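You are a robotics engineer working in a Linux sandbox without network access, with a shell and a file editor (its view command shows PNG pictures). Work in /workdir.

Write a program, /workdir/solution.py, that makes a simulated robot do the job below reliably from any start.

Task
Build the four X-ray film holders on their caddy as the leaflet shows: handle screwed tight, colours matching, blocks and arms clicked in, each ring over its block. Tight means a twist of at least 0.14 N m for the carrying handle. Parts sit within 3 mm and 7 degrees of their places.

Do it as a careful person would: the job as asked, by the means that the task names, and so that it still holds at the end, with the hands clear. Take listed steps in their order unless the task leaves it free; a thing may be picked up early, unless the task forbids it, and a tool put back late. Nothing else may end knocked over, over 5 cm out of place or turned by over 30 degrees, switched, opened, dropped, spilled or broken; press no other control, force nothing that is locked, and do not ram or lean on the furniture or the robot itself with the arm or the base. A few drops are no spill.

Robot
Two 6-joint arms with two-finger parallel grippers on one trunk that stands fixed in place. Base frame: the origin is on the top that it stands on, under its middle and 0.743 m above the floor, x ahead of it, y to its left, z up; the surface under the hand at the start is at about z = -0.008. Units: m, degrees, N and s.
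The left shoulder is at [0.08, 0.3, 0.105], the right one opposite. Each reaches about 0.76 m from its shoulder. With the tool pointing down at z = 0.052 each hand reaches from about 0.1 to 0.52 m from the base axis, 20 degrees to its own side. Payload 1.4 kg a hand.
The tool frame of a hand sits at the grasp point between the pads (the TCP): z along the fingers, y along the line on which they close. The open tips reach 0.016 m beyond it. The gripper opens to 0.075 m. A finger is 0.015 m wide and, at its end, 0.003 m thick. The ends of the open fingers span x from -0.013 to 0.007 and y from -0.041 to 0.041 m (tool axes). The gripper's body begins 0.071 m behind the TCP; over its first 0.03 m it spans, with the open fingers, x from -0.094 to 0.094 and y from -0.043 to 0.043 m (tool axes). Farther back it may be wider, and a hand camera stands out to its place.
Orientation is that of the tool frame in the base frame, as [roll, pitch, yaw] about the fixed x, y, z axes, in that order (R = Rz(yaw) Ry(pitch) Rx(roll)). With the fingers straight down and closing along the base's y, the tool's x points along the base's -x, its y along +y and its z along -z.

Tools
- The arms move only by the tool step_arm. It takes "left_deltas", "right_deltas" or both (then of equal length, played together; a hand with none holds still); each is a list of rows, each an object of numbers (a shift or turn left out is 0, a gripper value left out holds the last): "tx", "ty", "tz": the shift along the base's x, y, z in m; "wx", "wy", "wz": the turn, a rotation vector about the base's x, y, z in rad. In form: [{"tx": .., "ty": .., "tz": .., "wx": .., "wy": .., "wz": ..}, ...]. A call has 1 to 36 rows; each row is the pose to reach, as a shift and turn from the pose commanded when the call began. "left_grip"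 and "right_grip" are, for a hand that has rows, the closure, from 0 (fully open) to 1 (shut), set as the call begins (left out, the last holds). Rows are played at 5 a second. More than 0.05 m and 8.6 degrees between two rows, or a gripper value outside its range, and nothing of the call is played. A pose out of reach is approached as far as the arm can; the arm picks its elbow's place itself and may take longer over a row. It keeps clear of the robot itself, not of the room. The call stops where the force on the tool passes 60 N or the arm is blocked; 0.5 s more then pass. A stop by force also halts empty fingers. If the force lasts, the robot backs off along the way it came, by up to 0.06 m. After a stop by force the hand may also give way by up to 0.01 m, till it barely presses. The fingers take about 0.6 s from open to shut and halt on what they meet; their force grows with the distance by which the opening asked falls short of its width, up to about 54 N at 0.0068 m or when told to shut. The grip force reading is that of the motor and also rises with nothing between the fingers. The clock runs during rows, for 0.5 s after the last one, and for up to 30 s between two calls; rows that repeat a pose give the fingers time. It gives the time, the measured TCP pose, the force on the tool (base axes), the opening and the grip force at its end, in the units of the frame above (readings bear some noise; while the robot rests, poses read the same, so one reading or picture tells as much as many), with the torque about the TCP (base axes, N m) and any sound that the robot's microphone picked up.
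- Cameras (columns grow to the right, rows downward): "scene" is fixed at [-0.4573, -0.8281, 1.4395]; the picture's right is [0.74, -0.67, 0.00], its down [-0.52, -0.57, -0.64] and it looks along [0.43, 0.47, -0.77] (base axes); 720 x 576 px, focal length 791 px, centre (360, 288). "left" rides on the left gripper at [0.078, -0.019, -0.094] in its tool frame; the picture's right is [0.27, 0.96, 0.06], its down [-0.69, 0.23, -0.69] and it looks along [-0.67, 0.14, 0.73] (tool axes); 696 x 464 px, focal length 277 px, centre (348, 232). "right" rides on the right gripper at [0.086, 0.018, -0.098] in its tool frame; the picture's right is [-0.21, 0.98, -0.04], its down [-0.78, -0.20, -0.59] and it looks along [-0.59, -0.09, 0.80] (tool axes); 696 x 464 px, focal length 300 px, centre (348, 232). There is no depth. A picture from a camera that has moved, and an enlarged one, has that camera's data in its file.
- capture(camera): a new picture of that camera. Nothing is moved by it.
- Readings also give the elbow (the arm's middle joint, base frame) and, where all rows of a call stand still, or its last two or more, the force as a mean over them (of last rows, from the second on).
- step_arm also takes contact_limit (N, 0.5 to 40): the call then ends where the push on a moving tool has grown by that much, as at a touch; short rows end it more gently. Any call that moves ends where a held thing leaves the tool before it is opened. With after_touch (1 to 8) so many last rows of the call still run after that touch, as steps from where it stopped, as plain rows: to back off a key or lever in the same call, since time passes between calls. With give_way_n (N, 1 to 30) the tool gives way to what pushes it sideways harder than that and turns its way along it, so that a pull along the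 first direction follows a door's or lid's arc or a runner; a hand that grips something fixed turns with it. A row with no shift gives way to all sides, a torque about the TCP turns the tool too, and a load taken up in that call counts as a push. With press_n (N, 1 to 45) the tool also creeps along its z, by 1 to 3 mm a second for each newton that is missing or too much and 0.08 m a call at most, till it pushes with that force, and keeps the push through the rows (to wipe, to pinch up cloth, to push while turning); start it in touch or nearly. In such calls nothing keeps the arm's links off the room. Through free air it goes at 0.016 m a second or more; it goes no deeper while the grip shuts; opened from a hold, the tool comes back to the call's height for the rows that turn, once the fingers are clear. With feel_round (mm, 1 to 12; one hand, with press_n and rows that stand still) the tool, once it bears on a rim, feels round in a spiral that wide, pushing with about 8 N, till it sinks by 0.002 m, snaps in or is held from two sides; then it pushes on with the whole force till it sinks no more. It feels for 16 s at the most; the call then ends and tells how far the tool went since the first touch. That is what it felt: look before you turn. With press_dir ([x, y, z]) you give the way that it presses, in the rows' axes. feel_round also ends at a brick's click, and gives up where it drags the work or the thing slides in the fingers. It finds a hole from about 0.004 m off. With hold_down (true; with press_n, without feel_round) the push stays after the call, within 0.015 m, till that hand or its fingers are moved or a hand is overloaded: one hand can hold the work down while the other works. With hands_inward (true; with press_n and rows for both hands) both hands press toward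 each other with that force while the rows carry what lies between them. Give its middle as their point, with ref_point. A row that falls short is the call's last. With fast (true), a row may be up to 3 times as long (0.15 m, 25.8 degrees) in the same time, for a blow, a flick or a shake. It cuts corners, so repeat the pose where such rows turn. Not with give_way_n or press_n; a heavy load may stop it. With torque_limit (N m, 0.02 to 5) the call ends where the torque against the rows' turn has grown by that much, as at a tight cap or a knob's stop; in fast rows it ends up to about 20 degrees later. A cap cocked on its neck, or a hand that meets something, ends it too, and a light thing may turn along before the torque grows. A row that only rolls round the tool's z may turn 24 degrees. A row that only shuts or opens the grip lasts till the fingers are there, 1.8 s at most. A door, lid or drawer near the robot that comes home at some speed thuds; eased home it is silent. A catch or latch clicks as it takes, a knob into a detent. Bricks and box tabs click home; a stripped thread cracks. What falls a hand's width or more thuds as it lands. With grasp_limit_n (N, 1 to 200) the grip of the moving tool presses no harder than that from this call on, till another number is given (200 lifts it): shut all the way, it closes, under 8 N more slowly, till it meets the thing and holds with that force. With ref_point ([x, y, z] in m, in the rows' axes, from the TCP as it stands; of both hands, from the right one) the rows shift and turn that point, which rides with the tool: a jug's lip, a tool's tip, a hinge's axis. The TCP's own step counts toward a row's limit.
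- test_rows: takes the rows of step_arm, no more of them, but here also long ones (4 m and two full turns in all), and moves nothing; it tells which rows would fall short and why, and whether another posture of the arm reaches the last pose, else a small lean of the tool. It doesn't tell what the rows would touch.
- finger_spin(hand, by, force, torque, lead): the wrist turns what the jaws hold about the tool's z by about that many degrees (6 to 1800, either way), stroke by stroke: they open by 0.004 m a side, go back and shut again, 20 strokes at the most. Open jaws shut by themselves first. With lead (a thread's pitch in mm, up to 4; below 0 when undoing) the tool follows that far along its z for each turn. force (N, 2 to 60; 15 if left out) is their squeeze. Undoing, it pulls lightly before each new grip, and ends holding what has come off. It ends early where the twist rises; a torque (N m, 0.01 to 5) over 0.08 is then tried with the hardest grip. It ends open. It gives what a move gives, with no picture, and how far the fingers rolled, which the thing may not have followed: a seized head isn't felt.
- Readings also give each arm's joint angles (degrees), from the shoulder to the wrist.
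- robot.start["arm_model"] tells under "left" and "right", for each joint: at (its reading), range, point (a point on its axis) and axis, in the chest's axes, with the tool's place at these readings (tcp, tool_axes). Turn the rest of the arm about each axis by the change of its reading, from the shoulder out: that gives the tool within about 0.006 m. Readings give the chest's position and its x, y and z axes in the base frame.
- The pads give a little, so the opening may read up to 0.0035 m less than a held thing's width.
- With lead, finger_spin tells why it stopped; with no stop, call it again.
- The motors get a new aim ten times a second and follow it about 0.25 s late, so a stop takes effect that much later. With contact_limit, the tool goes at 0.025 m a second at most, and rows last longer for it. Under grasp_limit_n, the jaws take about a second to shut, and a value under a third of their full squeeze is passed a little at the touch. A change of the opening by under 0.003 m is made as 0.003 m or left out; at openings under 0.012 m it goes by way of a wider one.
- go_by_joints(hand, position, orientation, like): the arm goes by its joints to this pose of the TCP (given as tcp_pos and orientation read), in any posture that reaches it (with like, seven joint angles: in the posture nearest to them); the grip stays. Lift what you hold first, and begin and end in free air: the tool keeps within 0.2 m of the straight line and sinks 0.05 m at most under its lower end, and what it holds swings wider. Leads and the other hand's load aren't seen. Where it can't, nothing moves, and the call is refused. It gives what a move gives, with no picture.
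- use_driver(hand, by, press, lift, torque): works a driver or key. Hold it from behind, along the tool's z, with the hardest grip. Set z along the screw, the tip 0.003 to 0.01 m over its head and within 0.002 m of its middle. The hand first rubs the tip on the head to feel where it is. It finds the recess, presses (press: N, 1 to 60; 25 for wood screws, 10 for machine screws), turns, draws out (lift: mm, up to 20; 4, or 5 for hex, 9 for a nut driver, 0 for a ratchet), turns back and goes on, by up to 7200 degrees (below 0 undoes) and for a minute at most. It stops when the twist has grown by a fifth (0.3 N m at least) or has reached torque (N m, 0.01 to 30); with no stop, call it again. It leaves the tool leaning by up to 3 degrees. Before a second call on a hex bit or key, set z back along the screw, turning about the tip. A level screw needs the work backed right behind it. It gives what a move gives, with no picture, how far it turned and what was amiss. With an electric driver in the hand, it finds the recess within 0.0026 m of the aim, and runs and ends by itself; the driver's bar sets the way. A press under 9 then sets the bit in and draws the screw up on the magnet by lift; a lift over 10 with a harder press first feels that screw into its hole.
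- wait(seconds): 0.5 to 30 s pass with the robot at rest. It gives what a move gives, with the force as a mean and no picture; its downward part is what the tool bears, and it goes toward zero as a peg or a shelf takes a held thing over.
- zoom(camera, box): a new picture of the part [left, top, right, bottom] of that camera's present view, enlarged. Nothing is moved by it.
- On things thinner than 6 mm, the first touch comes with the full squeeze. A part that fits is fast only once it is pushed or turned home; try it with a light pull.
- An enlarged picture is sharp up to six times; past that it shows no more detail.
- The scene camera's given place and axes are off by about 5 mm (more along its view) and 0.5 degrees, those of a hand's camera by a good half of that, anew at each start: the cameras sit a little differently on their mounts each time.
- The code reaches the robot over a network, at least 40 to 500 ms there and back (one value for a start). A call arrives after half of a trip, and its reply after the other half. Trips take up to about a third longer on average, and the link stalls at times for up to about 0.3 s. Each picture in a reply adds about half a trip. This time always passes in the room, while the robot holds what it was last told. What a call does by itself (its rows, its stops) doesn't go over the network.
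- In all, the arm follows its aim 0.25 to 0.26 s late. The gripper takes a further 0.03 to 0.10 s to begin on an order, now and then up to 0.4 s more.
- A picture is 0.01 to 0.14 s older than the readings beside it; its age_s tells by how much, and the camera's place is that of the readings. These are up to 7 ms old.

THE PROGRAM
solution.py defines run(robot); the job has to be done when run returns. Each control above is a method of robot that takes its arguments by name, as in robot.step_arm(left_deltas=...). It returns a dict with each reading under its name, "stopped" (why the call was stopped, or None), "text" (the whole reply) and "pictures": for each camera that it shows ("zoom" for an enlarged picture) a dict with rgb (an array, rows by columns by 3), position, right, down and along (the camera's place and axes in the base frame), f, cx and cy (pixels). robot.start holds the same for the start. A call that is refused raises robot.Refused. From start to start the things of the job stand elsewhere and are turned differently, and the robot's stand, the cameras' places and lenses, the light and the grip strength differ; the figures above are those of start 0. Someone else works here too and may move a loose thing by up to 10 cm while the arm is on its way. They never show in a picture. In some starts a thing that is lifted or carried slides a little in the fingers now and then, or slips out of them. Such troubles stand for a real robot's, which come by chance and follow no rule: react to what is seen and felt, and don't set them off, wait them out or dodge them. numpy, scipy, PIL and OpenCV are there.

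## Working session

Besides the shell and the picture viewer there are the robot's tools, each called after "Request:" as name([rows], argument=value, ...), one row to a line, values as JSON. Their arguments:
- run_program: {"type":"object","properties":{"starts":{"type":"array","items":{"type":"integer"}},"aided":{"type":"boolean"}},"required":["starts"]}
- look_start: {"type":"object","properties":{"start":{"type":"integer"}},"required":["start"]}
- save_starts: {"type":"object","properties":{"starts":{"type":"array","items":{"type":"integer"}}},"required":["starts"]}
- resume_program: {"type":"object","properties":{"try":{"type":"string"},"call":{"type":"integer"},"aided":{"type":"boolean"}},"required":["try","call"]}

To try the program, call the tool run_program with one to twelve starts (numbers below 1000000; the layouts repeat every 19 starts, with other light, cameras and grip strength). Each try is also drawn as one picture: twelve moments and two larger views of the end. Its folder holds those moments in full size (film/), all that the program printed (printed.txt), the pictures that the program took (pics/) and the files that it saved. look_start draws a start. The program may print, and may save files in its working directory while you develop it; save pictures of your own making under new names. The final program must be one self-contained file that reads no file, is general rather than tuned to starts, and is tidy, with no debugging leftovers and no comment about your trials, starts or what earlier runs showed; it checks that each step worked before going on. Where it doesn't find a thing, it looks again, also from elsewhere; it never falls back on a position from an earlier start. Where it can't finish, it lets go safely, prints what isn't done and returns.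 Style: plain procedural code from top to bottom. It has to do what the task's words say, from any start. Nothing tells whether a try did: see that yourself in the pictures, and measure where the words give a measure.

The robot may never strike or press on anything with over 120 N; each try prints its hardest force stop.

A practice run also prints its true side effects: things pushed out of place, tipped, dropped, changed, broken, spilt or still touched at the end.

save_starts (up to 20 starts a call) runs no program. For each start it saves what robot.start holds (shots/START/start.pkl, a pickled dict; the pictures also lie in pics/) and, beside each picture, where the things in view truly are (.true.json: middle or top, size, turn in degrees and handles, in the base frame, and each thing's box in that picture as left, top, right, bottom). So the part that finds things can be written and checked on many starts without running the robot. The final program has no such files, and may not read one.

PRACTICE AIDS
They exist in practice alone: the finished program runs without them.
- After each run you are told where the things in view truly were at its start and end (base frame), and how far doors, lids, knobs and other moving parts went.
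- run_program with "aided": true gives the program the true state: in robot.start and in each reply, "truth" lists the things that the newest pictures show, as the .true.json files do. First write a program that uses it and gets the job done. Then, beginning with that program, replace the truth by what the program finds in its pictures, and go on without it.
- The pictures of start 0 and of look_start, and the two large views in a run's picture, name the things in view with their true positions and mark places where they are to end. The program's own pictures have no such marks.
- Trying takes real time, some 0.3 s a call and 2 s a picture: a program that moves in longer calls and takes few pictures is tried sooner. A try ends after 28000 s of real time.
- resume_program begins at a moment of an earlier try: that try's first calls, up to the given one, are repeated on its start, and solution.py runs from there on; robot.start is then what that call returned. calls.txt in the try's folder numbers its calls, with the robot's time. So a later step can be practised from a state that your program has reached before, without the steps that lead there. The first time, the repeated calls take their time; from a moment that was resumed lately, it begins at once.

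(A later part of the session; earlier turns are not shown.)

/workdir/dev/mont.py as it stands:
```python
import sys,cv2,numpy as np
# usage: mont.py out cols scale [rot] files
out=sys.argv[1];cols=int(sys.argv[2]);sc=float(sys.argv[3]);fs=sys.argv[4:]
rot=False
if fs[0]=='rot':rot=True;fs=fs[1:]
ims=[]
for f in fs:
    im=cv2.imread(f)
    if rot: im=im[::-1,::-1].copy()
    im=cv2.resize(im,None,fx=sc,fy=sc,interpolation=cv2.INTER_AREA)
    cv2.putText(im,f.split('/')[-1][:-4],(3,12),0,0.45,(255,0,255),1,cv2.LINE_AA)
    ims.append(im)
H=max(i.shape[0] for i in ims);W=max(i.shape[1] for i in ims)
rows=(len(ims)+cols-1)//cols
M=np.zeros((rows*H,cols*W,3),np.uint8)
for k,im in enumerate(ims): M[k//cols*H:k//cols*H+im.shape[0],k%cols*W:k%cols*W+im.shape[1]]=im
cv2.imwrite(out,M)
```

Request:
run_program(starts=[24,43,56,57,58,59,60,61,63,64,65,66])

```text
start 24: the program ran to its end; ended at 307 s after 160 calls; force stops 0; side effects: none; picture: runs/033_start24/film.png
truly, at the start (base frame, m): blue aiming ring middle [0.374, 0.466, 0.005], turned 58.0 degrees; yellow aiming ring middle [0.403, -0.318, 0.005], turned -104.0 degrees; red aiming ring middle [0.173, 0.41, 0.005], turned 7.0 degrees; green aiming ring middle [0.241, -0.365, 0.002], turned 109.0 degrees; carrying handle middle [0.36, 0.23, 0.064], turned -149.0 degrees; blue aiming arm middle [0.405, 0.342, 0.005], turned -153.0 degrees; yellow bite block middle [0.183, -0.113, 0.014], turned 42.0 degrees; yellow aiming arm middle [0.438, -0.197, 0.005], turned -34.0 degrees; red bite block middle [0.123, 0.117, 0.011], turned -75.0 degrees; red aiming arm middle [0.248, 0.229, 0.005], turned 85.0 degrees; green aiming arm middle [0.279, -0.048, 0.005], turned -121.0 degrees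; holder caddy middle [0.29, 0.095, 0.011], turned -86.0 degrees; leaflet middle [0.546, 0.085, 0.123], turned -86.0 degrees; film holder work board middle [0.292, 0.067, 0.002], turned -86.0 degrees
truly, at the end (base frame, m): blue aiming ring middle [0.374, 0.466, 0.005], turned 58.0 degrees; yellow aiming ring middle [0.403, -0.318, 0.005], turned -104.0 degrees; red aiming ring middle [0.173, 0.41, 0.005], turned 7.0 degrees; green aiming ring middle [0.241, -0.365, 0.002], turned 109.0 degrees; carrying handle middle [0.36, 0.23, 0.064], turned -149.0 degrees; blue bite block middle [0.191, 0.467, 0.008], turned 88.0 degrees; blue aiming arm middle [0.405, 0.342, 0.005], turned -153.0 degrees; yellow bite block middle [0.183, -0.113, 0.014], turned 42.0 degrees; yellow aiming arm middle [0.438, -0.197, 0.005], turned -34.0 degrees; red bite block middle [0.123, 0.117, 0.011], turned -75.0 degrees; red aiming arm middle [0.248, 0.229, 0.005], turned 85.0 degrees; green bite block middle [0.28, -0.13, 0.014], turned 47.0 degrees; green aiming arm middle [0.279, -0.048, 0.005], turned -121.0 degrees; leaflet middle [0.55, 0.088, 0.123], turned -87.0 degrees; holder caddy middle [0.29, 0.095, 0.011], turned -86.0 degrees
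Gave up because the caddy was not seen well enough
Not fitted: handle, green block, red block, yellow block, blue block, yellow arm, blue arm, green arm, red arm, yellow ring, blue ring, green ring, red ring

start 43: the simulator could not run this start; take another

start 56: the program ran to its end; ended at 1496 s after 740 calls; force stops 0; side effects: none; picture: runs/033_start56/film.png
truly, at the start (base frame, m): blue aiming ring middle [0.507, 0.315, 0.006], turned -92.0 degrees; yellow aiming ring middle [0.284, -0.301, 0.006], turned -103.0 degrees; red aiming ring middle [0.281, 0.366, 0.003], turned 114.0 degrees; green aiming ring middle [0.377, -0.383, 0.006], turned 159.0 degrees; carrying handle middle [0.444, 0.129, 0.061], turned -50.0 degrees; blue bite block middle [0.217, 0.243, 0.006], turned 107.0 degrees; blue aiming arm middle [0.533, 0.213, 0.002], turned 67.0 degrees; yellow bite block middle [0.327, -0.193, 0.014], turned 143.0 degrees; yellow aiming arm middle [0.517, -0.35, -0.002], turned 132.0 degrees; red bite block middle [0.207, 0.095, 0.007], turned 167.0 degrees; red aiming arm middle [0.362, 0.172, 0.006], turned -2.0 degrees; green aiming arm middle [0.41, -0.254, 0.006], turned -27.0 degrees; film holder work board middle [0.363, -0.037, 0.002], turned -93.0 degrees; holder caddy middle [0.364, -0.01, 0.011], turned -93.0 degrees; leaflet middle [0.63, -0.059, 0.124], turned -94.0 degrees
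truly, at the end (base frame, m): blue aiming ring middle [0.412, 0.049, 0.095], turned 87.0 degrees; yellow aiming ring middle [0.406, -0.073, 0.095], turned -93.0 degrees; red aiming ring middle [0.324, 0.053, 0.095], turned 87.0 degrees; green aiming ring middle [0.318, -0.069, 0.095], turned -93.0 degrees; carrying handle middle [0.365, -0.01, 0.074], turned 71.0 degrees; blue bite block middle [0.411, 0.039, 0.027], turned -93.0 degrees; blue aiming arm middle [0.413, 0.065, 0.081], turned -93.0 degrees; yellow bite block middle [0.406, -0.064, 0.027], turned -93.0 degrees; yellow aiming arm middle [0.405, -0.09, 0.081], turned -93.0 degrees; red bite block middle [0.323, 0.044, 0.027], turned -93.0 degrees; red aiming arm middle [0.324, 0.069, 0.081], turned -93.0 degrees; green bite block middle [0.318, -0.06, 0.027], turned -93.0 degrees; green aiming arm middle [0.317, -0.085, 0.081], turned -93.0 degrees
The handle is screwed tight.
The green block has clicked in.
The red block has clicked in.
The yellow block has clicked in.
The blue block has clicked in.
The yellow arm has clicked in.
Trying again because the blue arm lies otherwise than it did
The blue arm has clicked in.
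The green arm has clicked in.
The red arm has clicked in.
The yellow ring rests on its collar.
The blue ring rests on its collar.
The green ring rests on its collar.
The red ring rests on its collar.

start 57: the program ran to its end; ended at 1734 s after 912 calls; force stops 0; side effects: none; picture: runs/033_start57/film.png
truly, at the start (base frame, m): blue aiming ring middle [0.439, 0.355, 0.007], turned -138.0 degrees; yellow aiming ring middle [0.406, -0.342, 0.007], turned 7.0 degrees; red aiming ring middle [0.178, 0.389, 0.004], turned 93.0 degrees; green aiming ring middle [0.274, -0.374, 0.006], turned -88.0 degrees; carrying handle middle [0.375, 0.196, 0.064], turned 35.0 degrees; blue bite block middle [0.17, 0.296, 0.004], turned 153.0 degrees; blue aiming arm middle [0.473, 0.261, 0.004], turned 176.0 degrees; yellow bite block middle [0.319, -0.224, 0.015], turned -146.0 degrees; yellow aiming arm middle [0.487, -0.374, 0.004], turned 83.0 degrees; red bite block middle [0.27, 0.284, 0.015], turned 26.0 degrees; red aiming arm middle [0.332, 0.424, 0.003], turned -143.0 degrees; green bite block middle [0.075, -0.144, 0.008], turned 168.0 degrees; green aiming arm middle [0.497, -0.241, 0.004], turned -176.0 degrees; holder caddy middle [0.341, 0.046, 0.013], turned -89.0 degrees; film holder work board middle [0.341, 0.019, 0.003], turned -89.0 degrees; leaflet middle [0.605, 0.036, 0.125], turned -88.0 degrees
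truly, at the end (base frame, m): blue aiming ring middle [0.39, 0.11, 0.098], turned 88.0 degrees; yellow aiming ring middle [0.387, -0.016, 0.098], turned -92.0 degrees; red aiming ring middle [0.3, 0.113, 0.098], turned 89.0 degrees; green aiming ring middle [0.296, -0.013, 0.098], turned -91.0 degrees; carrying handle middle [0.343, 0.049, 0.078], turned 157.0 degrees; blue bite block middle [0.39, 0.1, 0.029], turned -92.0 degrees; blue aiming arm middle [0.391, 0.127, 0.084], turned -92.0 degrees; yellow bite block middle [0.387, -0.006, 0.029], turned -92.0 degrees; yellow aiming arm middle [0.386, -0.033, 0.084], turned -92.0 degrees; red bite block middle [0.299, 0.103, 0.029], turned -91.0 degrees; red aiming arm middle [0.3, 0.13, 0.084], turned -91.0 degrees; green bite block middle [0.296, -0.003, 0.029], turned -92.0 degrees; green aiming arm middle [0.295, -0.03, 0.084], turned -91.0 degrees; holder caddy middle [0.343, 0.049, 0.013], turned -92.0 degrees
The handle is screwed tight.
The green block has clicked in.
The red block has clicked in.
The yellow block has clicked in.
Trying again because the blue block lies otherwise than it did
The blue block has clicked in.
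Trying again because the yellow arm is not where it was
The yellow arm has clicked in.
Trying again because there is no room for the hand at the blue arm
The blue arm has clicked in.
The green arm has clicked in.
The red arm has clicked in.
The yellow ring rests on its collar.
The blue ring rests on its collar.
The green ring rests on its collar.
The red ring rests on its collar.

start 58: the program ran to its end; ended at 1746 s after 983 calls; force stops 0; side effects: none; picture: runs/033_start58/film.png
truly, at the start (base frame, m): blue aiming ring middle [0.518, 0.293, 0.005], turned 174.0 degrees; yellow aiming ring middle [0.379, -0.422, 0.005], turned 169.0 degrees; red aiming ring middle [0.151, -0.4, 0.002], turned -175.0 degrees; green aiming ring middle [0.281, 0.299, 0.005], turned 164.0 degrees; carrying handle middle [0.402, 0.107, 0.06], turned -148.0 degrees; blue bite block middle [0.166, 0.094, 0.002], turned 47.0 degrees; blue aiming arm middle [0.448, 0.217, 0.005], turned -6.0 degrees; yellow bite block middle [0.473, -0.387, 0.006], turned 72.0 degrees; yellow aiming arm middle [0.363, -0.391, 0.006], turned 49.0 degrees; red bite block middle [0.161, 0.182, 0.006], turned 176.0 degrees; red aiming arm middle [0.369, 0.216, 0.005], turned 170.0 degrees; green bite block middle [0.215, -0.211, 0.013], turned -102.0 degrees; green aiming arm middle [0.308, -0.184, 0.005], turned -126.0 degrees; leaflet middle [0.603, -0.112, 0.124], turned -99.0 degrees; film holder work board middle [0.348, -0.042, 0.002], turned -97.0 degrees; holder caddy middle [0.351, -0.016, 0.011], turned -97.0 degrees
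truly, at the end (base frame, m): blue aiming ring middle [0.406, 0.038, 0.093], turned 78.0 degrees; yellow aiming ring middle [0.38, -0.081, 0.093], turned -103.0 degrees; red aiming ring middle [0.32, 0.056, 0.093], turned 78.0 degrees; green aiming ring middle [0.295, -0.063, 0.093], turned -100.0 degrees; carrying handle middle [0.35, -0.012, 0.073], turned 95.0 degrees; blue bite block middle [0.404, 0.029, 0.026], turned -102.0 degrees; blue aiming arm middle [0.409, 0.053, 0.08], turned -102.0 degrees; yellow bite block middle [0.382, -0.072, 0.026], turned -103.0 degrees; yellow aiming arm middle [0.377, -0.097, 0.08], turned -103.0 degrees; red bite block middle [0.318, 0.047, 0.026], turned -102.0 degrees; red aiming arm middle [0.323, 0.072, 0.08], turned -102.0 degrees; green bite block middle [0.297, -0.053, 0.026], turned -102.0 degrees; green aiming arm middle [0.292, -0.078, 0.08], turned -100.0 degrees; leaflet middle [0.603, -0.112, 0.124], turned -99.0 degrees
Trying again because the caddy is not where it was
The handle is screwed tight.
The green block has clicked in.
The red block has clicked in.
The yellow block has clicked in.
Trying again because the blue block lies otherwise than it did
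The blue block has clicked in.
The yellow arm has clicked in.
The blue arm has clicked in.
The green arm has clicked in.
The red arm has clicked in.
Trying again because the yellow ring lies otherwise than it did
The yellow ring rests on its collar.
The blue ring rests on its collar.
The green ring rests on its collar.
The red ring rests on its collar.

start 59: the program ran to its end; ended at 1190 s after 623 calls; force stops 0; side effects: none; picture: runs/033_start59/film.png
truly, at the start (base frame, m): blue aiming ring middle [0.237, -0.21, 0.012], turned -98.0 degrees; yellow aiming ring middle [0.432, -0.303, 0.011], turned 109.0 degrees; red aiming ring middle [0.163, 0.38, 0.004], turned 6.0 degrees; green aiming ring middle [0.337, 0.458, 0.012], turned -91.0 degrees; carrying handle middle [0.4, 0.267, 0.071], turned -7.0 degrees; blue bite block middle [0.29, 0.404, 0.017], turned -40.0 degrees; blue aiming arm middle [0.346, -0.234, 0.013], turned -134.0 degrees; yellow bite block middle [0.425, -0.226, 0.021], turned -116.0 degrees; yellow aiming arm middle [0.323, 0.328, 0.013], turned -164.0 degrees; red bite block middle [0.18, 0.17, 0.017], turned -34.0 degrees; red aiming arm middle [0.513, 0.399, 0.01], turned -15.0 degrees; green bite block middle [0.161, -0.034, 0.013], turned 25.0 degrees; green aiming arm middle [0.518, -0.171, 0.008], turned 147.0 degrees; holder caddy middle [0.356, 0.134, 0.018], turned -91.0 degrees; film holder work board middle [0.356, 0.106, 0.009], turned -91.0 degrees; leaflet middle [0.611, 0.101, 0.13], turned -91.0 degrees
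truly, at the end (base frame, m): blue aiming ring middle [0.406, 0.197, 0.106], turned 88.0 degrees; yellow aiming ring middle [0.403, 0.067, 0.106], turned -92.0 degrees; red aiming ring middle [0.313, 0.199, 0.106], turned 88.0 degrees; green aiming ring middle [0.31, 0.069, 0.106], turned -92.0 degrees; carrying handle middle [0.358, 0.133, 0.085], turned -91.0 degrees; blue bite block middle [0.406, 0.187, 0.035], turned -91.0 degrees; blue aiming arm middle [0.407, 0.214, 0.092], turned -92.0 degrees; yellow bite block middle [0.404, 0.077, 0.035], turned -92.0 degrees; yellow aiming arm middle [0.403, 0.05, 0.092], turned -92.0 degrees; red bite block middle [0.313, 0.189, 0.035], turned -91.0 degrees; red aiming arm middle [0.313, 0.216, 0.092], turned -92.0 degrees; green bite block middle [0.31, 0.079, 0.035], turned -92.0 degrees; green aiming arm middle [0.309, 0.052, 0.092], turned -92.0 degrees; holder caddy middle [0.358, 0.133, 0.018], turned -91.0 degrees; film holder work board middle [0.356, 0.106, 0.009], turned -91.0 degrees; leaflet middle [0.611, 0.101, 0.13], turned -91.0 degrees
The handle is screwed tight.
Trying again because the green block is not where it was
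The green block has clicked in.
The red block has clicked in.
The yellow block has clicked in.
The blue block has clicked in.
The yellow arm has clicked in.
The blue arm has clicked in.
The green arm has clicked in.
The red arm has clicked in.
The yellow ring rests on its collar.
The blue ring rests on its collar.
The green ring rests on its collar.
The red ring rests on its collar.

start 60: the program ran to its end; ended at 1555 s after 732 calls; force stops 0; side effects: none; picture: runs/033_start60/film.png
truly, at the start (base frame, m): blue aiming ring middle [0.351, 0.321, 0.007], turned -96.0 degrees; yellow aiming ring middle [0.399, -0.394, 0.007], turned 78.0 degrees; red aiming ring middle [0.132, 0.17, -0.001], turned 21.0 degrees; green aiming ring middle [0.251, -0.444, 0.004], turned -169.0 degrees; carrying handle middle [0.448, 0.112, 0.064], turned -46.0 degrees; blue aiming arm middle [0.537, 0.318, 0.004], turned 71.0 degrees; yellow bite block middle [0.323, -0.289, 0.016], turned 144.0 degrees; yellow aiming arm middle [0.48, -0.337, 0.006], turned -31.0 degrees; red bite block middle [0.243, -0.275, 0.016], turned 90.0 degrees; red aiming arm middle [0.417, 0.239, 0.007], turned -106.0 degrees; green bite block middle [0.24, 0.07, 0.016], turned -166.0 degrees; green aiming arm middle [0.367, -0.295, 0.006], turned 116.0 degrees; film holder work board middle [0.36, -0.045, 0.004], turned -95.0 degrees; holder caddy middle [0.362, -0.018, 0.013], turned -95.0 degrees; leaflet middle [0.613, -0.069, 0.125], turned -95.0 degrees
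truly, at the end (base frame, m): blue aiming ring middle [0.41, 0.04, 0.099], turned 86.0 degrees; yellow aiming ring middle [0.401, -0.085, 0.098], turned -94.0 degrees; red aiming ring middle [0.319, 0.047, 0.098], turned 86.0 degrees; green aiming ring middle [0.311, -0.079, 0.098], turned -95.0 degrees; carrying handle middle [0.36, -0.019, 0.078], turned -135.0 degrees; blue bite block middle [0.409, 0.03, 0.029], turned -94.0 degrees; blue aiming arm middle [0.411, 0.057, 0.084], turned -93.0 degrees; yellow bite block middle [0.402, -0.076, 0.029], turned -94.0 degrees; yellow aiming arm middle [0.4, -0.102, 0.084], turned -94.0 degrees; red bite block middle [0.319, 0.037, 0.029], turned -94.0 degrees; red aiming arm middle [0.32, 0.063, 0.084], turned -94.0 degrees; green bite block middle [0.311, -0.069, 0.029], turned -95.0 degrees; green aiming arm middle [0.309, -0.096, 0.084], turned -95.0 degrees
Trying again because the handle lies otherwise than it did
The handle is screwed tight.
The green block has clicked in.
The red block has clicked in.
The yellow block has clicked in.
Trying again because the blue block lies otherwise than it did
The blue block has clicked in.
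The yellow arm has clicked in.
The blue arm has clicked in.
Trying again because the green arm lies otherwise than it did
The green arm has clicked in.
The red arm has clicked in.
The yellow ring rests on its collar.
The blue ring rests on its collar.
The green ring rests on its collar.
The red ring rests on its collar.

start 61: the program ran to its end; ended at 1219 s after 629 calls; force stops 0; side effects: none; picture: runs/033_start61/film.png
truly, at the start (base frame, m): blue aiming ring middle [0.36, 0.414, 0.008], turned 128.0 degrees; yellow aiming ring middle [0.382, -0.32, 0.008], turned -168.0 degrees; red aiming ring middle [0.159, 0.411, 0.006], turned -95.0 degrees; green aiming ring middle [0.263, -0.248, 0.008], turned -37.0 degrees; carrying handle middle [0.379, 0.218, 0.065], turned -30.0 degrees; blue bite block middle [0.186, 0.332, 0.013], turned 55.0 degrees; blue aiming arm middle [0.445, 0.28, 0.008], turned -172.0 degrees; yellow bite block middle [0.493, -0.227, 0.014], turned 115.0 degrees; yellow aiming arm middle [0.444, -0.163, 0.008], turned -3.0 degrees; red bite block middle [0.249, 0.431, 0.017], turned 147.0 degrees; red aiming arm middle [0.461, 0.367, 0.008], turned 43.0 degrees; green bite block middle [0.164, -0.184, 0.013], turned 126.0 degrees; green aiming arm middle [0.273, -0.138, 0.008], turned -22.0 degrees; holder caddy middle [0.323, 0.084, 0.014], turned -89.0 degrees; film holder work board middle [0.324, 0.058, 0.005], turned -89.0 degrees; leaflet middle [0.592, 0.07, 0.126], turned -90.0 degrees
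truly, at the end (base frame, m): blue aiming ring middle [0.365, 0.148, 0.099], turned 92.0 degrees; yellow aiming ring middle [0.369, 0.023, 0.099], turned -88.0 degrees; red aiming ring middle [0.275, 0.146, 0.099], turned 93.0 degrees; green aiming ring middle [0.279, 0.021, 0.099], turned -89.0 degrees; carrying handle middle [0.322, 0.084, 0.078], turned 109.0 degrees; blue bite block middle [0.365, 0.139, 0.03], turned -88.0 degrees; blue aiming arm middle [0.365, 0.165, 0.085], turned -88.0 degrees; yellow bite block middle [0.369, 0.033, 0.03], turned -88.0 degrees; yellow aiming arm middle [0.369, 0.007, 0.085], turned -88.0 degrees; red bite block middle [0.275, 0.136, 0.03], turned -88.0 degrees; red aiming arm middle [0.274, 0.162, 0.085], turned -87.0 degrees; green bite block middle [0.278, 0.03, 0.03], turned -88.0 degrees; green aiming arm middle [0.279, 0.004, 0.085], turned -89.0 degrees; holder caddy middle [0.322, 0.084, 0.014], turned -88.0 degrees; leaflet middle [0.592, 0.07, 0.126], turned -90.0 degrees; film holder work board middle [0.324, 0.058, 0.005], turned -89.0 degrees
The handle is screwed tight.
The green block has clicked in.
The red block has clicked in.
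The yellow block has clicked in.
The blue block has clicked in.
Trying again because the right arm did not get where it was sent
The yellow arm has clicked in.
The blue arm has clicked in.
The green arm has clicked in.
The red arm has clicked in.
The yellow ring rests on its collar.
The blue ring rests on its collar.
The green ring rests on its collar.
The red ring rests on its collar.

start 63: the program ran to its end; ended at 1370 s after 614 calls; force stops 0; side effects: none; picture: runs/033_start63/film.png
truly, at the start (base frame, m): blue aiming ring middle [0.364, 0.456, 0.003], turned 76.0 degrees; yellow aiming ring middle [0.376, -0.275, 0.006], turned -50.0 degrees; red aiming ring middle [0.209, 0.442, 0.003], turned -63.0 degrees; green aiming ring middle [0.23, -0.305, 0.006], turned 140.0 degrees; carrying handle middle [0.375, 0.205, 0.062], turned 155.0 degrees; blue bite block middle [0.183, 0.336, 0.01], turned 44.0 degrees; blue aiming arm middle [0.271, 0.419, 0.002], turned -136.0 degrees; yellow bite block middle [0.525, -0.211, 0.011], turned -118.0 degrees; yellow aiming arm middle [0.367, -0.347, -0.002], turned -116.0 degrees; red bite block middle [0.188, 0.15, 0.013], turned -43.0 degrees; red aiming arm middle [0.292, 0.266, 0.006], turned 124.0 degrees; green bite block middle [0.133, -0.133, 0.007], turned 10.0 degrees; green aiming arm middle [0.502, -0.354, -0.002], turned 78.0 degrees; holder caddy middle [0.344, 0.071, 0.011], turned -86.0 degrees; film holder work board middle [0.346, 0.044, 0.002], turned -86.0 degrees; leaflet middle [0.608, 0.048, 0.124], turned -85.0 degrees
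truly, at the end (base frame, m): blue aiming ring middle [0.385, 0.136, 0.096], turned 94.0 degrees; yellow aiming ring middle [0.393, 0.012, 0.096], turned -86.0 degrees; red aiming ring middle [0.296, 0.13, 0.096], turned 93.0 degrees; green aiming ring middle [0.304, 0.006, 0.096], turned -87.0 degrees; carrying handle middle [0.344, 0.071, 0.076], turned 76.0 degrees; blue bite block middle [0.386, 0.126, 0.028], turned -86.0 degrees; blue aiming arm middle [0.384, 0.152, 0.082], turned -86.0 degrees; yellow bite block middle [0.392, 0.021, 0.028], turned -87.0 degrees; yellow aiming arm middle [0.394, -0.005, 0.082], turned -86.0 degrees; red bite block middle [0.296, 0.12, 0.028], turned -87.0 degrees; red aiming arm middle [0.294, 0.146, 0.082], turned -87.0 degrees; green bite block middle [0.303, 0.016, 0.028], turned -87.0 degrees; green aiming arm middle [0.304, -0.01, 0.082], turned -87.0 degrees; holder caddy middle [0.344, 0.071, 0.011], turned -86.0 degrees
The handle is screwed tight.
The green block has clicked in.
The red block has clicked in.
The yellow block has clicked in.
Trying again because the blue block lies otherwise than it did
The blue block has clicked in.
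The yellow arm has clicked in.
The blue arm has clicked in.
The green arm has clicked in.
The red arm has clicked in.
The yellow ring rests on its collar.
The blue ring rests on its collar.
The green ring rests on its collar.
The red ring rests on its collar.

start 64: the program ran to its end; ended at 1345 s after 646 calls; force stops 0; side effects: none; picture: runs/033_start64/film.png
truly, at the start (base frame, m): blue aiming ring middle [0.316, 0.385, 0.003], turned 4.0 degrees; yellow aiming ring middle [0.276, 0.271, 0.006], turned -24.0 degrees; red aiming ring middle [0.423, -0.376, 0.006], turned -73.0 degrees; green aiming ring middle [0.228, -0.423, 0.003], turned -38.0 degrees; carrying handle middle [0.387, 0.147, 0.063], turned -118.0 degrees; blue bite block middle [0.196, 0.324, 0.007], turned -34.0 degrees; blue aiming arm middle [0.394, 0.389, 0.002], turned 146.0 degrees; yellow bite block middle [0.304, -0.283, 0.015], turned -9.0 degrees; yellow aiming arm middle [0.344, -0.298, 0.006], turned 176.0 degrees; red bite block middle [0.237, 0.155, 0.015], turned -117.0 degrees; red aiming arm middle [0.311, 0.17, 0.006], turned 18.0 degrees; green bite block middle [0.229, -0.198, 0.015], turned -73.0 degrees; green aiming arm middle [0.311, -0.148, 0.006], turned -95.0 degrees; goods tray middle [0.339, -0.371, -0.119], turned -92.0 degrees; film holder work board middle [0.346, -0.021, 0.002], turned -92.0 degrees; holder caddy middle [0.347, 0.006, 0.012], turned -92.0 degrees
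truly, at the end (base frame, m): blue aiming ring middle [0.394, 0.07, 0.098], turned 90.0 degrees; yellow aiming ring middle [0.395, -0.057, 0.098], turned -90.0 degrees; red aiming ring middle [0.303, 0.069, 0.098], turned 90.0 degrees; green aiming ring middle [0.303, -0.057, 0.098], turned -90.0 degrees; carrying handle middle [0.349, 0.006, 0.077], turned 157.0 degrees; blue bite block middle [0.394, 0.06, 0.028], turned -90.0 degrees; blue aiming arm middle [0.394, 0.086, 0.084], turned -90.0 degrees; yellow bite block middle [0.394, -0.047, 0.028], turned -90.0 degrees; yellow aiming arm middle [0.394, -0.073, 0.084], turned -90.0 degrees; red aiming arm middle [0.303, 0.086, 0.084], turned -90.0 degrees; green bite block middle [0.303, -0.047, 0.028], turned -89.0 degrees; green aiming arm middle [0.303, -0.074, 0.084], turned -90.0 degrees; goods tray middle [0.339, -0.371, -0.119], turned -92.0 degrees
The handle is screwed tight.
The green block has clicked in.
The red block has clicked in.
The yellow block has clicked in.
The blue block has clicked in.
The yellow arm has clicked in.
The blue arm has clicked in.
Trying again because the green arm lies otherwise than it did
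The green arm has clicked in.
The red arm has clicked in.
The yellow ring rests on its collar.
The blue ring rests on its collar.
The green ring rests on its collar.
The red ring rests on its collar.

start 65: the program ran to its end; ended at 1624 s after 752 calls; force stops 0; side effects: none; picture: runs/033_start65/film.png
truly, at the start (base frame, m): blue aiming ring middle [0.451, 0.451, 0.011], turned -40.0 degrees; yellow aiming ring middle [0.489, -0.224, 0.011], turned -88.0 degrees; red aiming ring middle [0.232, 0.432, 0.011], turned 25.0 degrees; green aiming ring middle [0.249, -0.258, 0.011], turned -180.0 degrees; carrying handle middle [0.409, 0.285, 0.068], turned -126.0 degrees; blue bite block middle [0.288, 0.334, 0.016], turned 119.0 degrees; blue aiming arm middle [0.336, 0.501, 0.009], turned -102.0 degrees; yellow aiming arm middle [0.537, -0.132, 0.008], turned 164.0 degrees; red bite block middle [0.147, 0.227, 0.012], turned 58.0 degrees; red aiming arm middle [0.337, 0.362, 0.011], turned 16.0 degrees; green bite block middle [0.367, -0.252, 0.02], turned 79.0 degrees; green aiming arm middle [0.42, -0.149, 0.058], turned -87.0 degrees; holder caddy middle [0.36, 0.135, 0.017], turned -87.0 degrees; film holder work board middle [0.362, 0.108, 0.008], turned -87.0 degrees; leaflet middle [0.616, 0.123, 0.129], turned -87.0 degrees; jaw work board middle [0.367, 0.109, -0.224], turned -87.0 degrees
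truly, at the end (base frame, m): blue aiming ring middle [0.403, 0.198, 0.102], turned 93.0 degrees; yellow aiming ring middle [0.409, 0.073, 0.102], turned -87.0 degrees; red aiming ring middle [0.312, 0.194, 0.102], turned 93.0 degrees; green aiming ring middle [0.319, 0.069, 0.102], turned -87.0 degrees; carrying handle middle [0.361, 0.134, 0.082], turned -22.0 degrees; blue bite block middle [0.403, 0.189, 0.034], turned -87.0 degrees; blue aiming arm middle [0.402, 0.215, 0.089], turned -87.0 degrees; yellow bite block middle [0.409, 0.083, 0.034], turned -86.0 degrees; yellow aiming arm middle [0.41, 0.057, 0.089], turned -87.0 degrees; red bite block middle [0.313, 0.184, 0.034], turned -87.0 degrees; red aiming arm middle [0.312, 0.211, 0.089], turned -87.0 degrees; green bite block middle [0.318, 0.078, 0.034], turned -88.0 degrees; green aiming arm middle [0.32, 0.052, 0.089], turned -87.0 degrees; holder caddy middle [0.361, 0.134, 0.017], turned -87.0 degrees; film holder work board middle [0.362, 0.108, 0.008], turned -87.0 degrees; leaflet middle [0.616, 0.123, 0.129], turned -87.0 degrees
The handle is screwed tight.
The green block has clicked in.
The red block has clicked in.
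The yellow block has clicked in.
Trying again because there is no room for the hand at the blue block
Trying again because the blue block lies otherwise than it did
The blue block has clicked in.
Trying again because the yellow arm lies otherwise than it did
The yellow arm has clicked in.
The blue arm has clicked in.
The green arm has clicked in.
Trying again because the caddy is not where it was
Trying again because the red arm lies otherwise than it did
The red arm has clicked in.
Trying again because the caddy is not where it was
The yellow ring rests on its collar.
The blue ring rests on its collar.
The green ring rests on its collar.
The red ring rests on its collar.

start 66: the program ran to its end; ended at 1417 s after 710 calls; force stops 0; side effects: none; picture: runs/033_start66/film.png
truly, at the start (base frame, m): blue aiming ring middle [0.503, 0.325, 0.005], turned -84.0 degrees; yellow aiming ring middle [0.381, -0.367, 0.007], turned 168.0 degrees; red aiming ring middle [0.279, 0.353, 0.007], turned 95.0 degrees; green aiming ring middle [0.184, -0.421, 0.005], turned 109.0 degrees; carrying handle middle [0.391, 0.136, 0.065], turned -102.0 degrees; blue bite block middle [0.203, 0.305, 0.011], turned -179.0 degrees; blue aiming arm middle [0.427, 0.365, 0.006], turned -177.0 degrees; yellow aiming arm middle [0.364, -0.422, 0.005], turned 21.0 degrees; red bite block middle [0.299, -0.213, 0.015], turned -175.0 degrees; red aiming arm middle [0.402, 0.209, 0.007], turned -173.0 degrees; green bite block middle [0.193, -0.209, 0.015], turned -63.0 degrees; green aiming arm middle [0.29, -0.305, 0.007], turned 103.0 degrees; leaflet middle [0.592, -0.071, 0.124], turned -94.0 degrees; film holder work board middle [0.33, -0.026, 0.003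], turned -93.0 degrees; holder caddy middle [0.331, 0.001, 0.012], turned -93.0 degrees
truly, at the end (base frame, m): blue aiming ring middle [0.38, 0.063, 0.1], turned 88.0 degrees; yellow aiming ring middle [0.374, -0.065, 0.1], turned -92.0 degrees; red aiming ring middle [0.288, 0.067, 0.1], turned 87.0 degrees; green aiming ring middle [0.282, -0.061, 0.1], turned -92.0 degrees; carrying handle middle [0.331, 0.001, 0.079], turned 107.0 degrees; blue bite block middle [0.38, 0.053, 0.029], turned -93.0 degrees; blue aiming arm middle [0.381, 0.08, 0.085], turned -92.0 degrees; yellow bite block middle [0.375, -0.055, 0.029], turned -93.0 degrees; yellow aiming arm middle [0.374, -0.082, 0.085], turned -92.0 degrees; red bite block middle [0.287, 0.058, 0.029], turned -93.0 degrees; red aiming arm middle [0.288, 0.084, 0.085], turned -93.0 degrees; green bite block middle [0.282, -0.051, 0.029], turned -93.0 degrees; green aiming arm middle [0.281, -0.077, 0.085], turned -92.0 degrees; leaflet middle [0.592, -0.071, 0.124], turned -94.0 degrees
The handle is screwed tight.
The green block has clicked in.
The red block has clicked in.
The yellow block has clicked in.
The blue block has clicked in.
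Trying again because the caddy is not where it was
The yellow arm has clicked in.
The blue arm has clicked in.
Trying again because the green arm is not where it was
The green arm has clicked in.
The red arm has clicked in.
The yellow ring rests on its collar.
The blue ring rests on its collar.
The green ring rests on its collar.
The red ring rests on its collar.
```

```bash
cd /workdir; ls runs/033_start24 runs/033_start24/pics | head -40; ls runs/033_start24/pics | wc -l; cut -c1-110 runs/033_start24/calls.txt | head -60; cat dev/show
```

```text
runs/033_start24:
calls.txt
film
film.png
pics
printed.txt
solution.py

runs/033_start24/pics:
000_left.json
000_left.png
000_right.json
000_right.png
000_scene.json
000_scene.png
010_right.json
010_right.png
011_zoom.json
011_zoom.png
014_right.json
014_right.png
015_zoom.json
015_zoom.png
018_right.json
018_right.png
019_zoom.json
019_zoom.png
023_left.json
023_left.png
024_zoom.json
024_zoom.png
027_left.json
027_left.png
028_zoom.json
028_zoom.png
031_left.json
031_left.png
032_zoom.json
032_zoom.png
035_zoom.json
210
1 2.0 s step_arm
2 3.8 s step_arm
3 5.9 s step_arm
4 6.8 s go_by_joints
5 8.9 s step_arm
6 9.8 s go_by_joints
7 13.0 s step_arm
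8 13.2 s capture
9 13.7 s zoom
10 18.3 s step_arm
11 18.7 s capture
12 19.1 s zoom
13 26.1 s step_arm
14 26.3 s capture
15 26.7 s zoom
16 32.4 s step_arm
17 35.0 s step_arm
18 35.2 s capture
19 35.6 s zoom
20 43.3 s step_arm
21 43.5 s capture
22 44.0 s zoom
23 48.6 s step_arm
24 48.8 s capture
25 49.2 s zoom
26 58.7 s step_arm
27 58.9 s zoom
28 62.2 s step_arm
29 62.4 s zoom
30 65.2 s step_arm
31 65.4 s capture
32 65.8 s zoom
33 66.5 s zoom
34 67.3 s zoom
35 68.0 s zoom
36 68.8 s zoom
37 69.4 s zoom
38 70.2 s zoom
39 70.7 s zoom
40 73.1 s step_arm
41 73.3 s capture
42 73.7 s zoom
43 74.7 s zoom
44 75.7 s zoom
45 76.4 s zoom
46 77.1 s zoom
47 77.9 s zoom
48 78.7 s zoom
49 79.5 s zoom
50 80.4 s zoom
51 83.8 s step_arm
52 84.0 s capture
53 84.4 s zoom
54 85.2 s zoom
55 85.9 s zoom
56 88.3 s step_arm
57 88.5 s capture
58 88.8 s zoom
59 89.6 s zoom
60 90.5 s zoom
#!/bin/sh
# show cols scale RUN calls...
c=$1;s=$2;shift;shift; python3 /workdir/dev/mont.py /tmp/m.png $c $s $(/workdir/dev/pic "$@")
```

```bash
cd /workdir && cat dev/src/65_calib.py; sed -n 60,175p dev/src/30_vision.py
```

```text
# ---------------------------------------------------------------- calibration

# Rows: nudge of the arm's foot, nudge of the camera, joint offsets, joint give per metre of lever.
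ARM_USUAL = np.array([[0, 0, -MM, 0, -0.85 * DEG, 0], [0] * 6, [0, 0, 0.5 * DEG, 0, 0, 0],
                      np.array([0, -1.6, 0.2, -3, -3, 0]) * DEG])
ARM_DOUBT = np.array([[10 * MM, 3 * MM, 2 * MM, 0.3 * DEG, 0.5 * DEG, 0], [2 * MM, 2 * MM, 4 * MM] + [0.3 * DEG] * 3,
                      np.array([0.6, 0.4, 0.5, 2.5, 1.2, 2]) * DEG, np.array([0, 0.5, 0.8, 1.1, 2, 0.5]) * DEG])
USUAL_SCALE, SCALE_DOUBT = 0.97, 0.04


def whitening(information, shift, swing):
    """The matrix that turns a pose's error into independent errors of size one."""
    spread = np.linalg.inv(information + np.eye(6)) + np.diag(np.repeat([shift, swing], 3) ** 2)
    return np.linalg.inv(np.linalg.cholesky(spread))


def set_arm_errors(hand, values):
    foot, camera, offsets, give = ARM_USUAL + ARM_DOUBT * values.reshape(4, 6)
    arm = S[hand]
    arm.update(base=nudged(arm["nominal base"], foot), mount=nudged(arm["nominal mount"], camera),
               offsets=offsets, give=give)


def set_up_arm(hand, start):
    """Reads the arm's build, and finds its fingers in the first picture."""
    model, shot = start["arm_model"][hand], start["pictures"][hand]
    foot = pose(np.add(start["chest position"], [*model["point"][0][:2], model["point"][1][2]]))
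    limits = np.sort(angles_of(hand, np.array(model["range"]).T), 0)
    useful = np.array([[-125, -180, -62, -180, -75, -180], [125, 180, 180, 180, 75, 180]]) * DEG
    S[hand] = {"nominal base": foot, "base": foot, "limits": np.clip(limits, *useful), "held": None,
               "ends": limits + [[0.3 * DEG], [-0.3 * DEG]], "heading": np.zeros(6), "adrift": True}
    motors = read_joints(hand, start)
    picture = prepared(shot, inv(pose_as_read(hand, motors)) @ camera_pose(shot))
    fingers = shape(finger_solids(start[hand + "_opening"] / MM), 1.0)
    fits = [fit([(picture, [])], fingers, pose(shift * MM), 5 * MM, [3 * MM] * 3 + [0.003] * 3, pose())
            for shift in np.array([(0, 0, 0), (3, 0, 3), (-3, 0, -3), (0, 4, 0), (0, -4, 0)])]
    T, share, information = max(fits, key=lambda found: found[1])
    S[hand].update({"nominal mount": picture["camera"], "command": motors,
                    "lens": {key: picture[key] for key in ("f", "centre", "size")},
                    "fingers seen": (inv(picture["camera"]) @ T, whitening(information * (share > 0.85), 0.4 * MM, 0.1))})
    set_arm_errors(hand, np.zeros(24))


def sighting(hand, picture, T, information):
    arm = S[hand]
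    return dict(hand=hand, motors=arm["motors"] - BACKLASH * arm["heading"], scale=S["scale"],
                seen=inv(picture["camera"]) @ T, weights=whitening(information, 0.35 * MM, 0.07 * DEG))


def calibrate(sightings, caddy):
    """Sets both arms' errors so that all sightings agree. Returns the caddy's pose, the kit's scale and the worst misfit."""
    def caddy_and_scale(values):
        return nudged(caddy, np.r_[values[48:51], 0, 0, values[51]]), USUAL_SCALE + SCALE_DOUBT * values[52]

    def misfits(values):
        T, scale = caddy_and_scale(values)
        rows = [values]
        for hand, errors in zip(HANDS, values[:48].reshape(2, 24)):
            set_arm_errors(hand, errors)
            seen, weights = S[hand]["fingers seen"]
            rows.append(weights @ offset(S[hand]["mount"] @ seen, pose()))
            own = [s for s in sightings if s["hand"] == hand]
            if own:
                motors, seen, weights, scales = (np.array([s[k] for s in own]) for k in ("motors", "seen", "weights", "scale"))
                seen[:, :3, 3] *= scale / scales[:, None]
                found = forward(hand, motors + slip(hand, motors)) @ S[hand]["mount"] @ seen
                rows.append(np.einsum("nij,nj->ni", weights, offset(found, T)).ravel())
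        return np.concatenate(rows)

    values = least_squares(misfits, np.zeros(53), method="lm", xtol=1e-5).x
    worst = np.abs(misfits(values)).max()
    return (*caddy_and_scale(values), worst)


            blocked = entry < (1 - (1.5 * MM + swell) / reach[near])[:, None]
            if tones is not None:
                blocked |= np.isfinite(entry) & (tones[near, None] == body["tones"])
            covered[near] = blocked.any(1)
    return covered


def outline(picture, body, T, screens, most=500):
    """The body's edge points that the picture shows: indices, outward directions, which are creases."""
    eye = picture["camera"][:3, 3]
    rays = unit(body["at"] - place(inv(T), eye))
    facing = -np.einsum("nkc,nc->nk", body["normals"], rays)
    tones = body["tones"][body["owner"]]
    sharp = np.einsum("nc,nc->n", body["normals"][:, 0], body["normals"][:, 1]) < 0.3
    crease = (facing.min(1) > 0.15) & sharp & (tones == "steel")
    # Seen at a flat angle, the top of a ring mirrors the room and loses its colour.
    mirroring = ((body["normals"] @ T[2, :3] > 0.7) & (facing > 0) & (facing < 0.33)).any(1) & body.get("is ring", False)
    index = np.flatnonzero(((facing[:, 0] * facing[:, 1] < 0) | crease) & (tones != "unseen") & ~mirroring)
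    index = index[in_frame(picture, project(picture, place(T, body["at"][index]))[0], 3)]
    index = index[::len(index) // most + 1]
    outward = unit(np.cross(body["along"][index], rays[index]))
    outward *= np.where(np.einsum("nc,nc->n", outward, body["normals"][index].sum(1)) < 0, -1, 1)[:, None]
    two_pixels = np.clip(2 * norm(T[:3, 3] - eye) / picture["f"], 0.4 * MM, 1.5 * MM)
    beside = place(T, body["at"][index] + two_pixels * outward)
    seen = ~hidden(eye, beside, [(body, T, 0.0)] + screens, np.where(crease[index], "", tones[index]))
    return index[seen], outward[seen], crease[index[seen]]


def edge_strengths(layers, hue, white):
    """Along strips that run out of a body, the slope of its colour or brightness, and how much that is like its edge."""
    chroma, purity = colour_of(layers, hue)
    inner, outer = purity[:, :-6], purity[:, 6:]
    change = layers[:, 2:-4] - layers[:, 4:-2]
    dimming = np.maximum(change[..., 3], 0)
    glare = np.clip((layers[:, :-6, 3] - 185) / 35, 0, 1) * dimming * (outer < 0.12)
    fading = np.maximum(chroma[:, 2:-4] - chroma[:, 4:-2], 0) + 0.5 * glare
    border = np.clip((inner - 1.3 * outer - 0.02) / 0.15, 0, 1) * np.clip((inner - 0.08) / 0.14, 0, 1)
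    by_colour = np.maximum(border * fading / (fading + 6), 0.6 * glare ** 2 / (glare ** 2 + 150))
    contrast = np.where(white, dimming, norm(change * [0.5, 0.5, 0, 1]))
    return np.where(hue >= 0, [fading, by_colour], [contrast, contrast ** 2 / (contrast ** 2 + 25)])


def edge_profiles(picture, body, T, screens, reach, coloured_only=False):
    """Along the normal of each visible edge point, how much the picture looks like that edge."""
    index, outward, crease = outline(picture, body, T, screens)
    tones = body["tones"][body["owner"][index]]
    hue = np.array([HUES.get(tone, -1) for tone in tones], float)
    if coloured_only and (hue >= 0).sum() > 12:
        index, outward, crease, tones, hue = (a[hue >= 0] for a in (index, outward, crease, tones, hue))
    if len(index) < 6:
        return None
    points = body["at"][index]
    pixels, depth = project(picture, place(T, points))
    tangent = project(picture, place(T, points + 1e-4 * body["along"][index]))[0] - pixels
    normal = unit(tangent[:, ::-1] * [1, -1] + 1e-12)
    away = project(picture, place(T, points + 1e-4 * outward))[0] - pixels
    normal *= np.where((normal * away).sum(1) < 0, -1, 1)[:, None]
    grain = np.median(depth) / picture["f"]
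    half = int(np.clip(reach / grain, 3, 70))
    steps = np.arange(-half - 3, half + 4)
    strip = pixels[:, None] + steps[:, None] * normal[:, None]
    sideways = normal[:, None, ::-1] * [1.5, -1.5]
    layers = sum(sample(picture["layers"], strip + k * sideways) for k in (-1, 0, 1)) / 3
    slope, strength = edge_strengths(layers, hue[:, None], tones[:, None] == "white")
    before, here, after = slope[:, :-2], slope[:, 1:-1], slope[:, 2:]
    peak = (here >= before) & (here > after)
    where = steps[4:-4] + 0.5 * (after - before) / np.where(peak, 2 * here - before - after, np.inf)
    return dict(picture=picture, points=points, pixels=pixels, normal=normal, where=where, grain=grain, half=half,
                strength=strength[:, 1:-1] * peak, tones=tones, crease=crease, owner=body["owner"][index])


def edge_errors(edges, T, width):
    """Each edge point's distance in pixels from its likeliest edge, its weight, and its slopes by a nudge."""
    picture = edges["picture"]
    points = place(T, edges["points"])
    pixels, depth = project(picture, points)
    gaps = edges["where"] - ((pixels - edges["pixels"]) * edges["normal"]).sum(1)[:, None]
    merit = edges["strength"] / (1 + (gaps / width) ** 2) ** 2
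    best = (np.arange(len(gaps)), merit.argmax(1))
    lean = -((pixels - picture["centre"]) * edges["normal"]).sum(1)
    slope = np.c_[edges["normal"] * picture["f"], lean] / depth[:, None] @ picture["camera"][:3, :3].T
    return gaps[best], merit[best], np.c_[slope, np.cross(points - T[:3, 3], slope)]


def fit(views, body, T, reach, doubt, prior=None):
    """Moves a body until its edges lie on those in the views, each a picture and its screens.

    doubt gives how far the pose may lie from the prior, as six nudges. Returns the pose, the
    share of the outline that was found, and the information that the pictures hold on the pose."""
    prior = T if prior is None else prior
    stiffness = np.diag(1 / np.asarray(doubt, float) ** 2)
    reaches = [reach]
    while reaches[-1] > 1.0 * MM:
        reaches.append(reaches[-1] * 0.6)
    for reach in reaches + [reaches[-1]]:
        found = [edge_profiles(picture, body, T, screens, reach, reach > 2.5 * MM) for picture, screens in views]
        found = [edges for edges in found if edges]
        if not found:
            return T, 0.0, np.zeros((6, 6))
        for narrowing in (1.0, 0.7, 0.5, 0.35):
            information, pull = np.zeros((6, 6)), np.zeros(6)
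            for edges in found:
                width = max(edges["half"] * narrowing, 1.3)
                gap, weight, slope = edge_errors(edges, T, width)
                weight = weight / (1.5 + 0.5 * width) ** 2
                information += slope.T @ (slope * weight[:, None])
                pull += slope.T @ (gap * weight)
            T = nudged(T, np.linalg.solve(information + stiffness, pull - stiffness @ offset(T, prior)))
    hits = []
    for edges in found:
        gap, weight, _ = edge_errors(edges, T, max(2.0, 0.5 * MM / edges["grain"]))
        hits.append(weight[~edges["crease"]] > 0.15)
    return T, np.concatenate(hits).mean(), information
```

```bash
cd /workdir && sed -n '61,200p' runs/033_start24/calls.txt | awk '{printf "%s:%s:%s ",$1,$2,substr($4,1,4)}'; echo; ls runs/033_start24/pics/*.png | sed 's/.*\///; s/.png//' | tr '\n' ' '; cat runs/033_start24/printed.txt
```

```text
61:91.1:zoom 62:102.6:step 63:102.8:zoom 64:108.5:step 65:112.1:step 66:112.3:capt 67:112.6:zoom 68:115.1:step 69:115.3:capt 70:117.8:step 71:118.0:capt 72:118.4:zoom 73:121.3:step 74:121.5:capt 75:121.9:zoom 76:133.4:step 77:133.6:capt 78:135.8:step 79:136.0:capt 80:142.4:step 81:142.6:capt 82:156.4:step 83:159.1:step 84:159.3:capt 85:159.7:zoom 86:160.5:zoom 87:161.3:zoom 88:163.9:step 89:164.1:capt 90:164.5:zoom 91:165.1:zoom 92:169.3:step 93:169.5:capt 94:169.8:zoom 95:186.4:step 96:186.7:zoom 97:191.1:step 98:191.3:zoom 99:194.9:step 100:195.1:capt 101:195.4:zoom 102:198.4:step 103:198.6:capt 104:199.0:zoom 105:202.4:step 106:202.8:capt 107:205.1:step 108:205.3:capt 109:210.1:step 110:212.4:step 111:212.6:capt 112:212.9:zoom 113:216.0:step 114:216.2:capt 115:219.1:step 116:219.3:capt 117:223.7:step 118:223.9:capt 119:224.3:zoom 120:225.0:zoom 121:228.3:step 122:228.5:capt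 123:228.9:zoom 124:237.1:step 125:237.3:capt 126:237.7:zoom 127:242.2:step 128:245.8:step 129:246.0:capt 130:246.4:zoom 131:253.8:step 132:254.0:capt 133:254.4:zoom 134:259.6:step 135:259.8:capt 136:260.2:zoom 137:263.2:step 138:263.4:capt 139:263.8:zoom 140:271.1:step 141:271.3:capt 142:271.7:zoom 143:275.6:step 144:275.7:capt 145:276.2:zoom 146:281.6:step 147:281.8:capt 148:282.2:zoom 149:285.9:step 150:286.1:capt 151:286.6:zoom 152:291.7:step 153:291.9:capt 154:292.4:zoom 155:297.9:step 156:298.1:capt 157:302.0:step 158:302.2:capt 159:302.6:zoom 160:306.9:step 
000_left 000_right 000_scene 010_right 011_zoom 014_right 015_zoom 018_right 019_zoom 023_left 024_zoom 027_left 028_zoom 031_left 032_zoom 035_zoom 037_zoom 040_left 041_zoom 042_zoom 043_zoom 044_zoom 045_zoom 046_zoom 047_zoom 048_zoom 051_left 052_zoom 053_zoom 054_zoom 055_zoom 057_zoom 058_zoom 059_zoom 060_zoom 061_zoom 064_left 065_zoom 066_zoom 067_zoom 069_left 070_zoom 072_zoom 073_zoom 074_zoom 077_zoom 081_right 082_zoom 085_right 087_right 088_zoom 091_right 092_zoom 095_right 097_right 100_right 104_left 105_zoom 106_zoom 107_zoom 109_left 110_zoom 111_zoom 114_left 115_zoom 118_zoom 120_zoom 122_left 123_zoom 126_left 127_zoom 129_left 131_left 135_right 136_zoom 138_right 140_right 143_right 144_zoom 145_zoom 147_right 148_zoom 151_right 152_zoom 155_left 156_zoom 159_left 160_zoom 162_left 163_zoom 165_left 166_zoom 169_left 170_zoom 172_left 173_zoom 175_left 176_zoom 179_left 180_zoom 182_left 183_zoom 185_left 188_left 189_zoom Gave up because the caddy was not seen well enough
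Not fitted: handle, green block, red block, yellow block, blue block, yellow arm, blue arm, green arm, red arm, yellow ring, blue ring, green ring, red ring
```

```bash
cd /workdir/runs/033_start24/pics && python3 /workdir/dev/mont.py /tmp/m.png 5 0.45 011_zoom.png 015_zoom.png 019_zoom.png 024_zoom.png 028_zoom.png 032_zoom.png 148_zoom.png 152_zoom.png 156_zoom.png 160_zoom.png 163_zoom.png 166_zoom.png 170_zoom.png 173_zoom.png 176_zoom.png 180_zoom.png 183_zoom.png 185_left.png 189_zoom.png 000_scene.png
```

```text
(no output)
```

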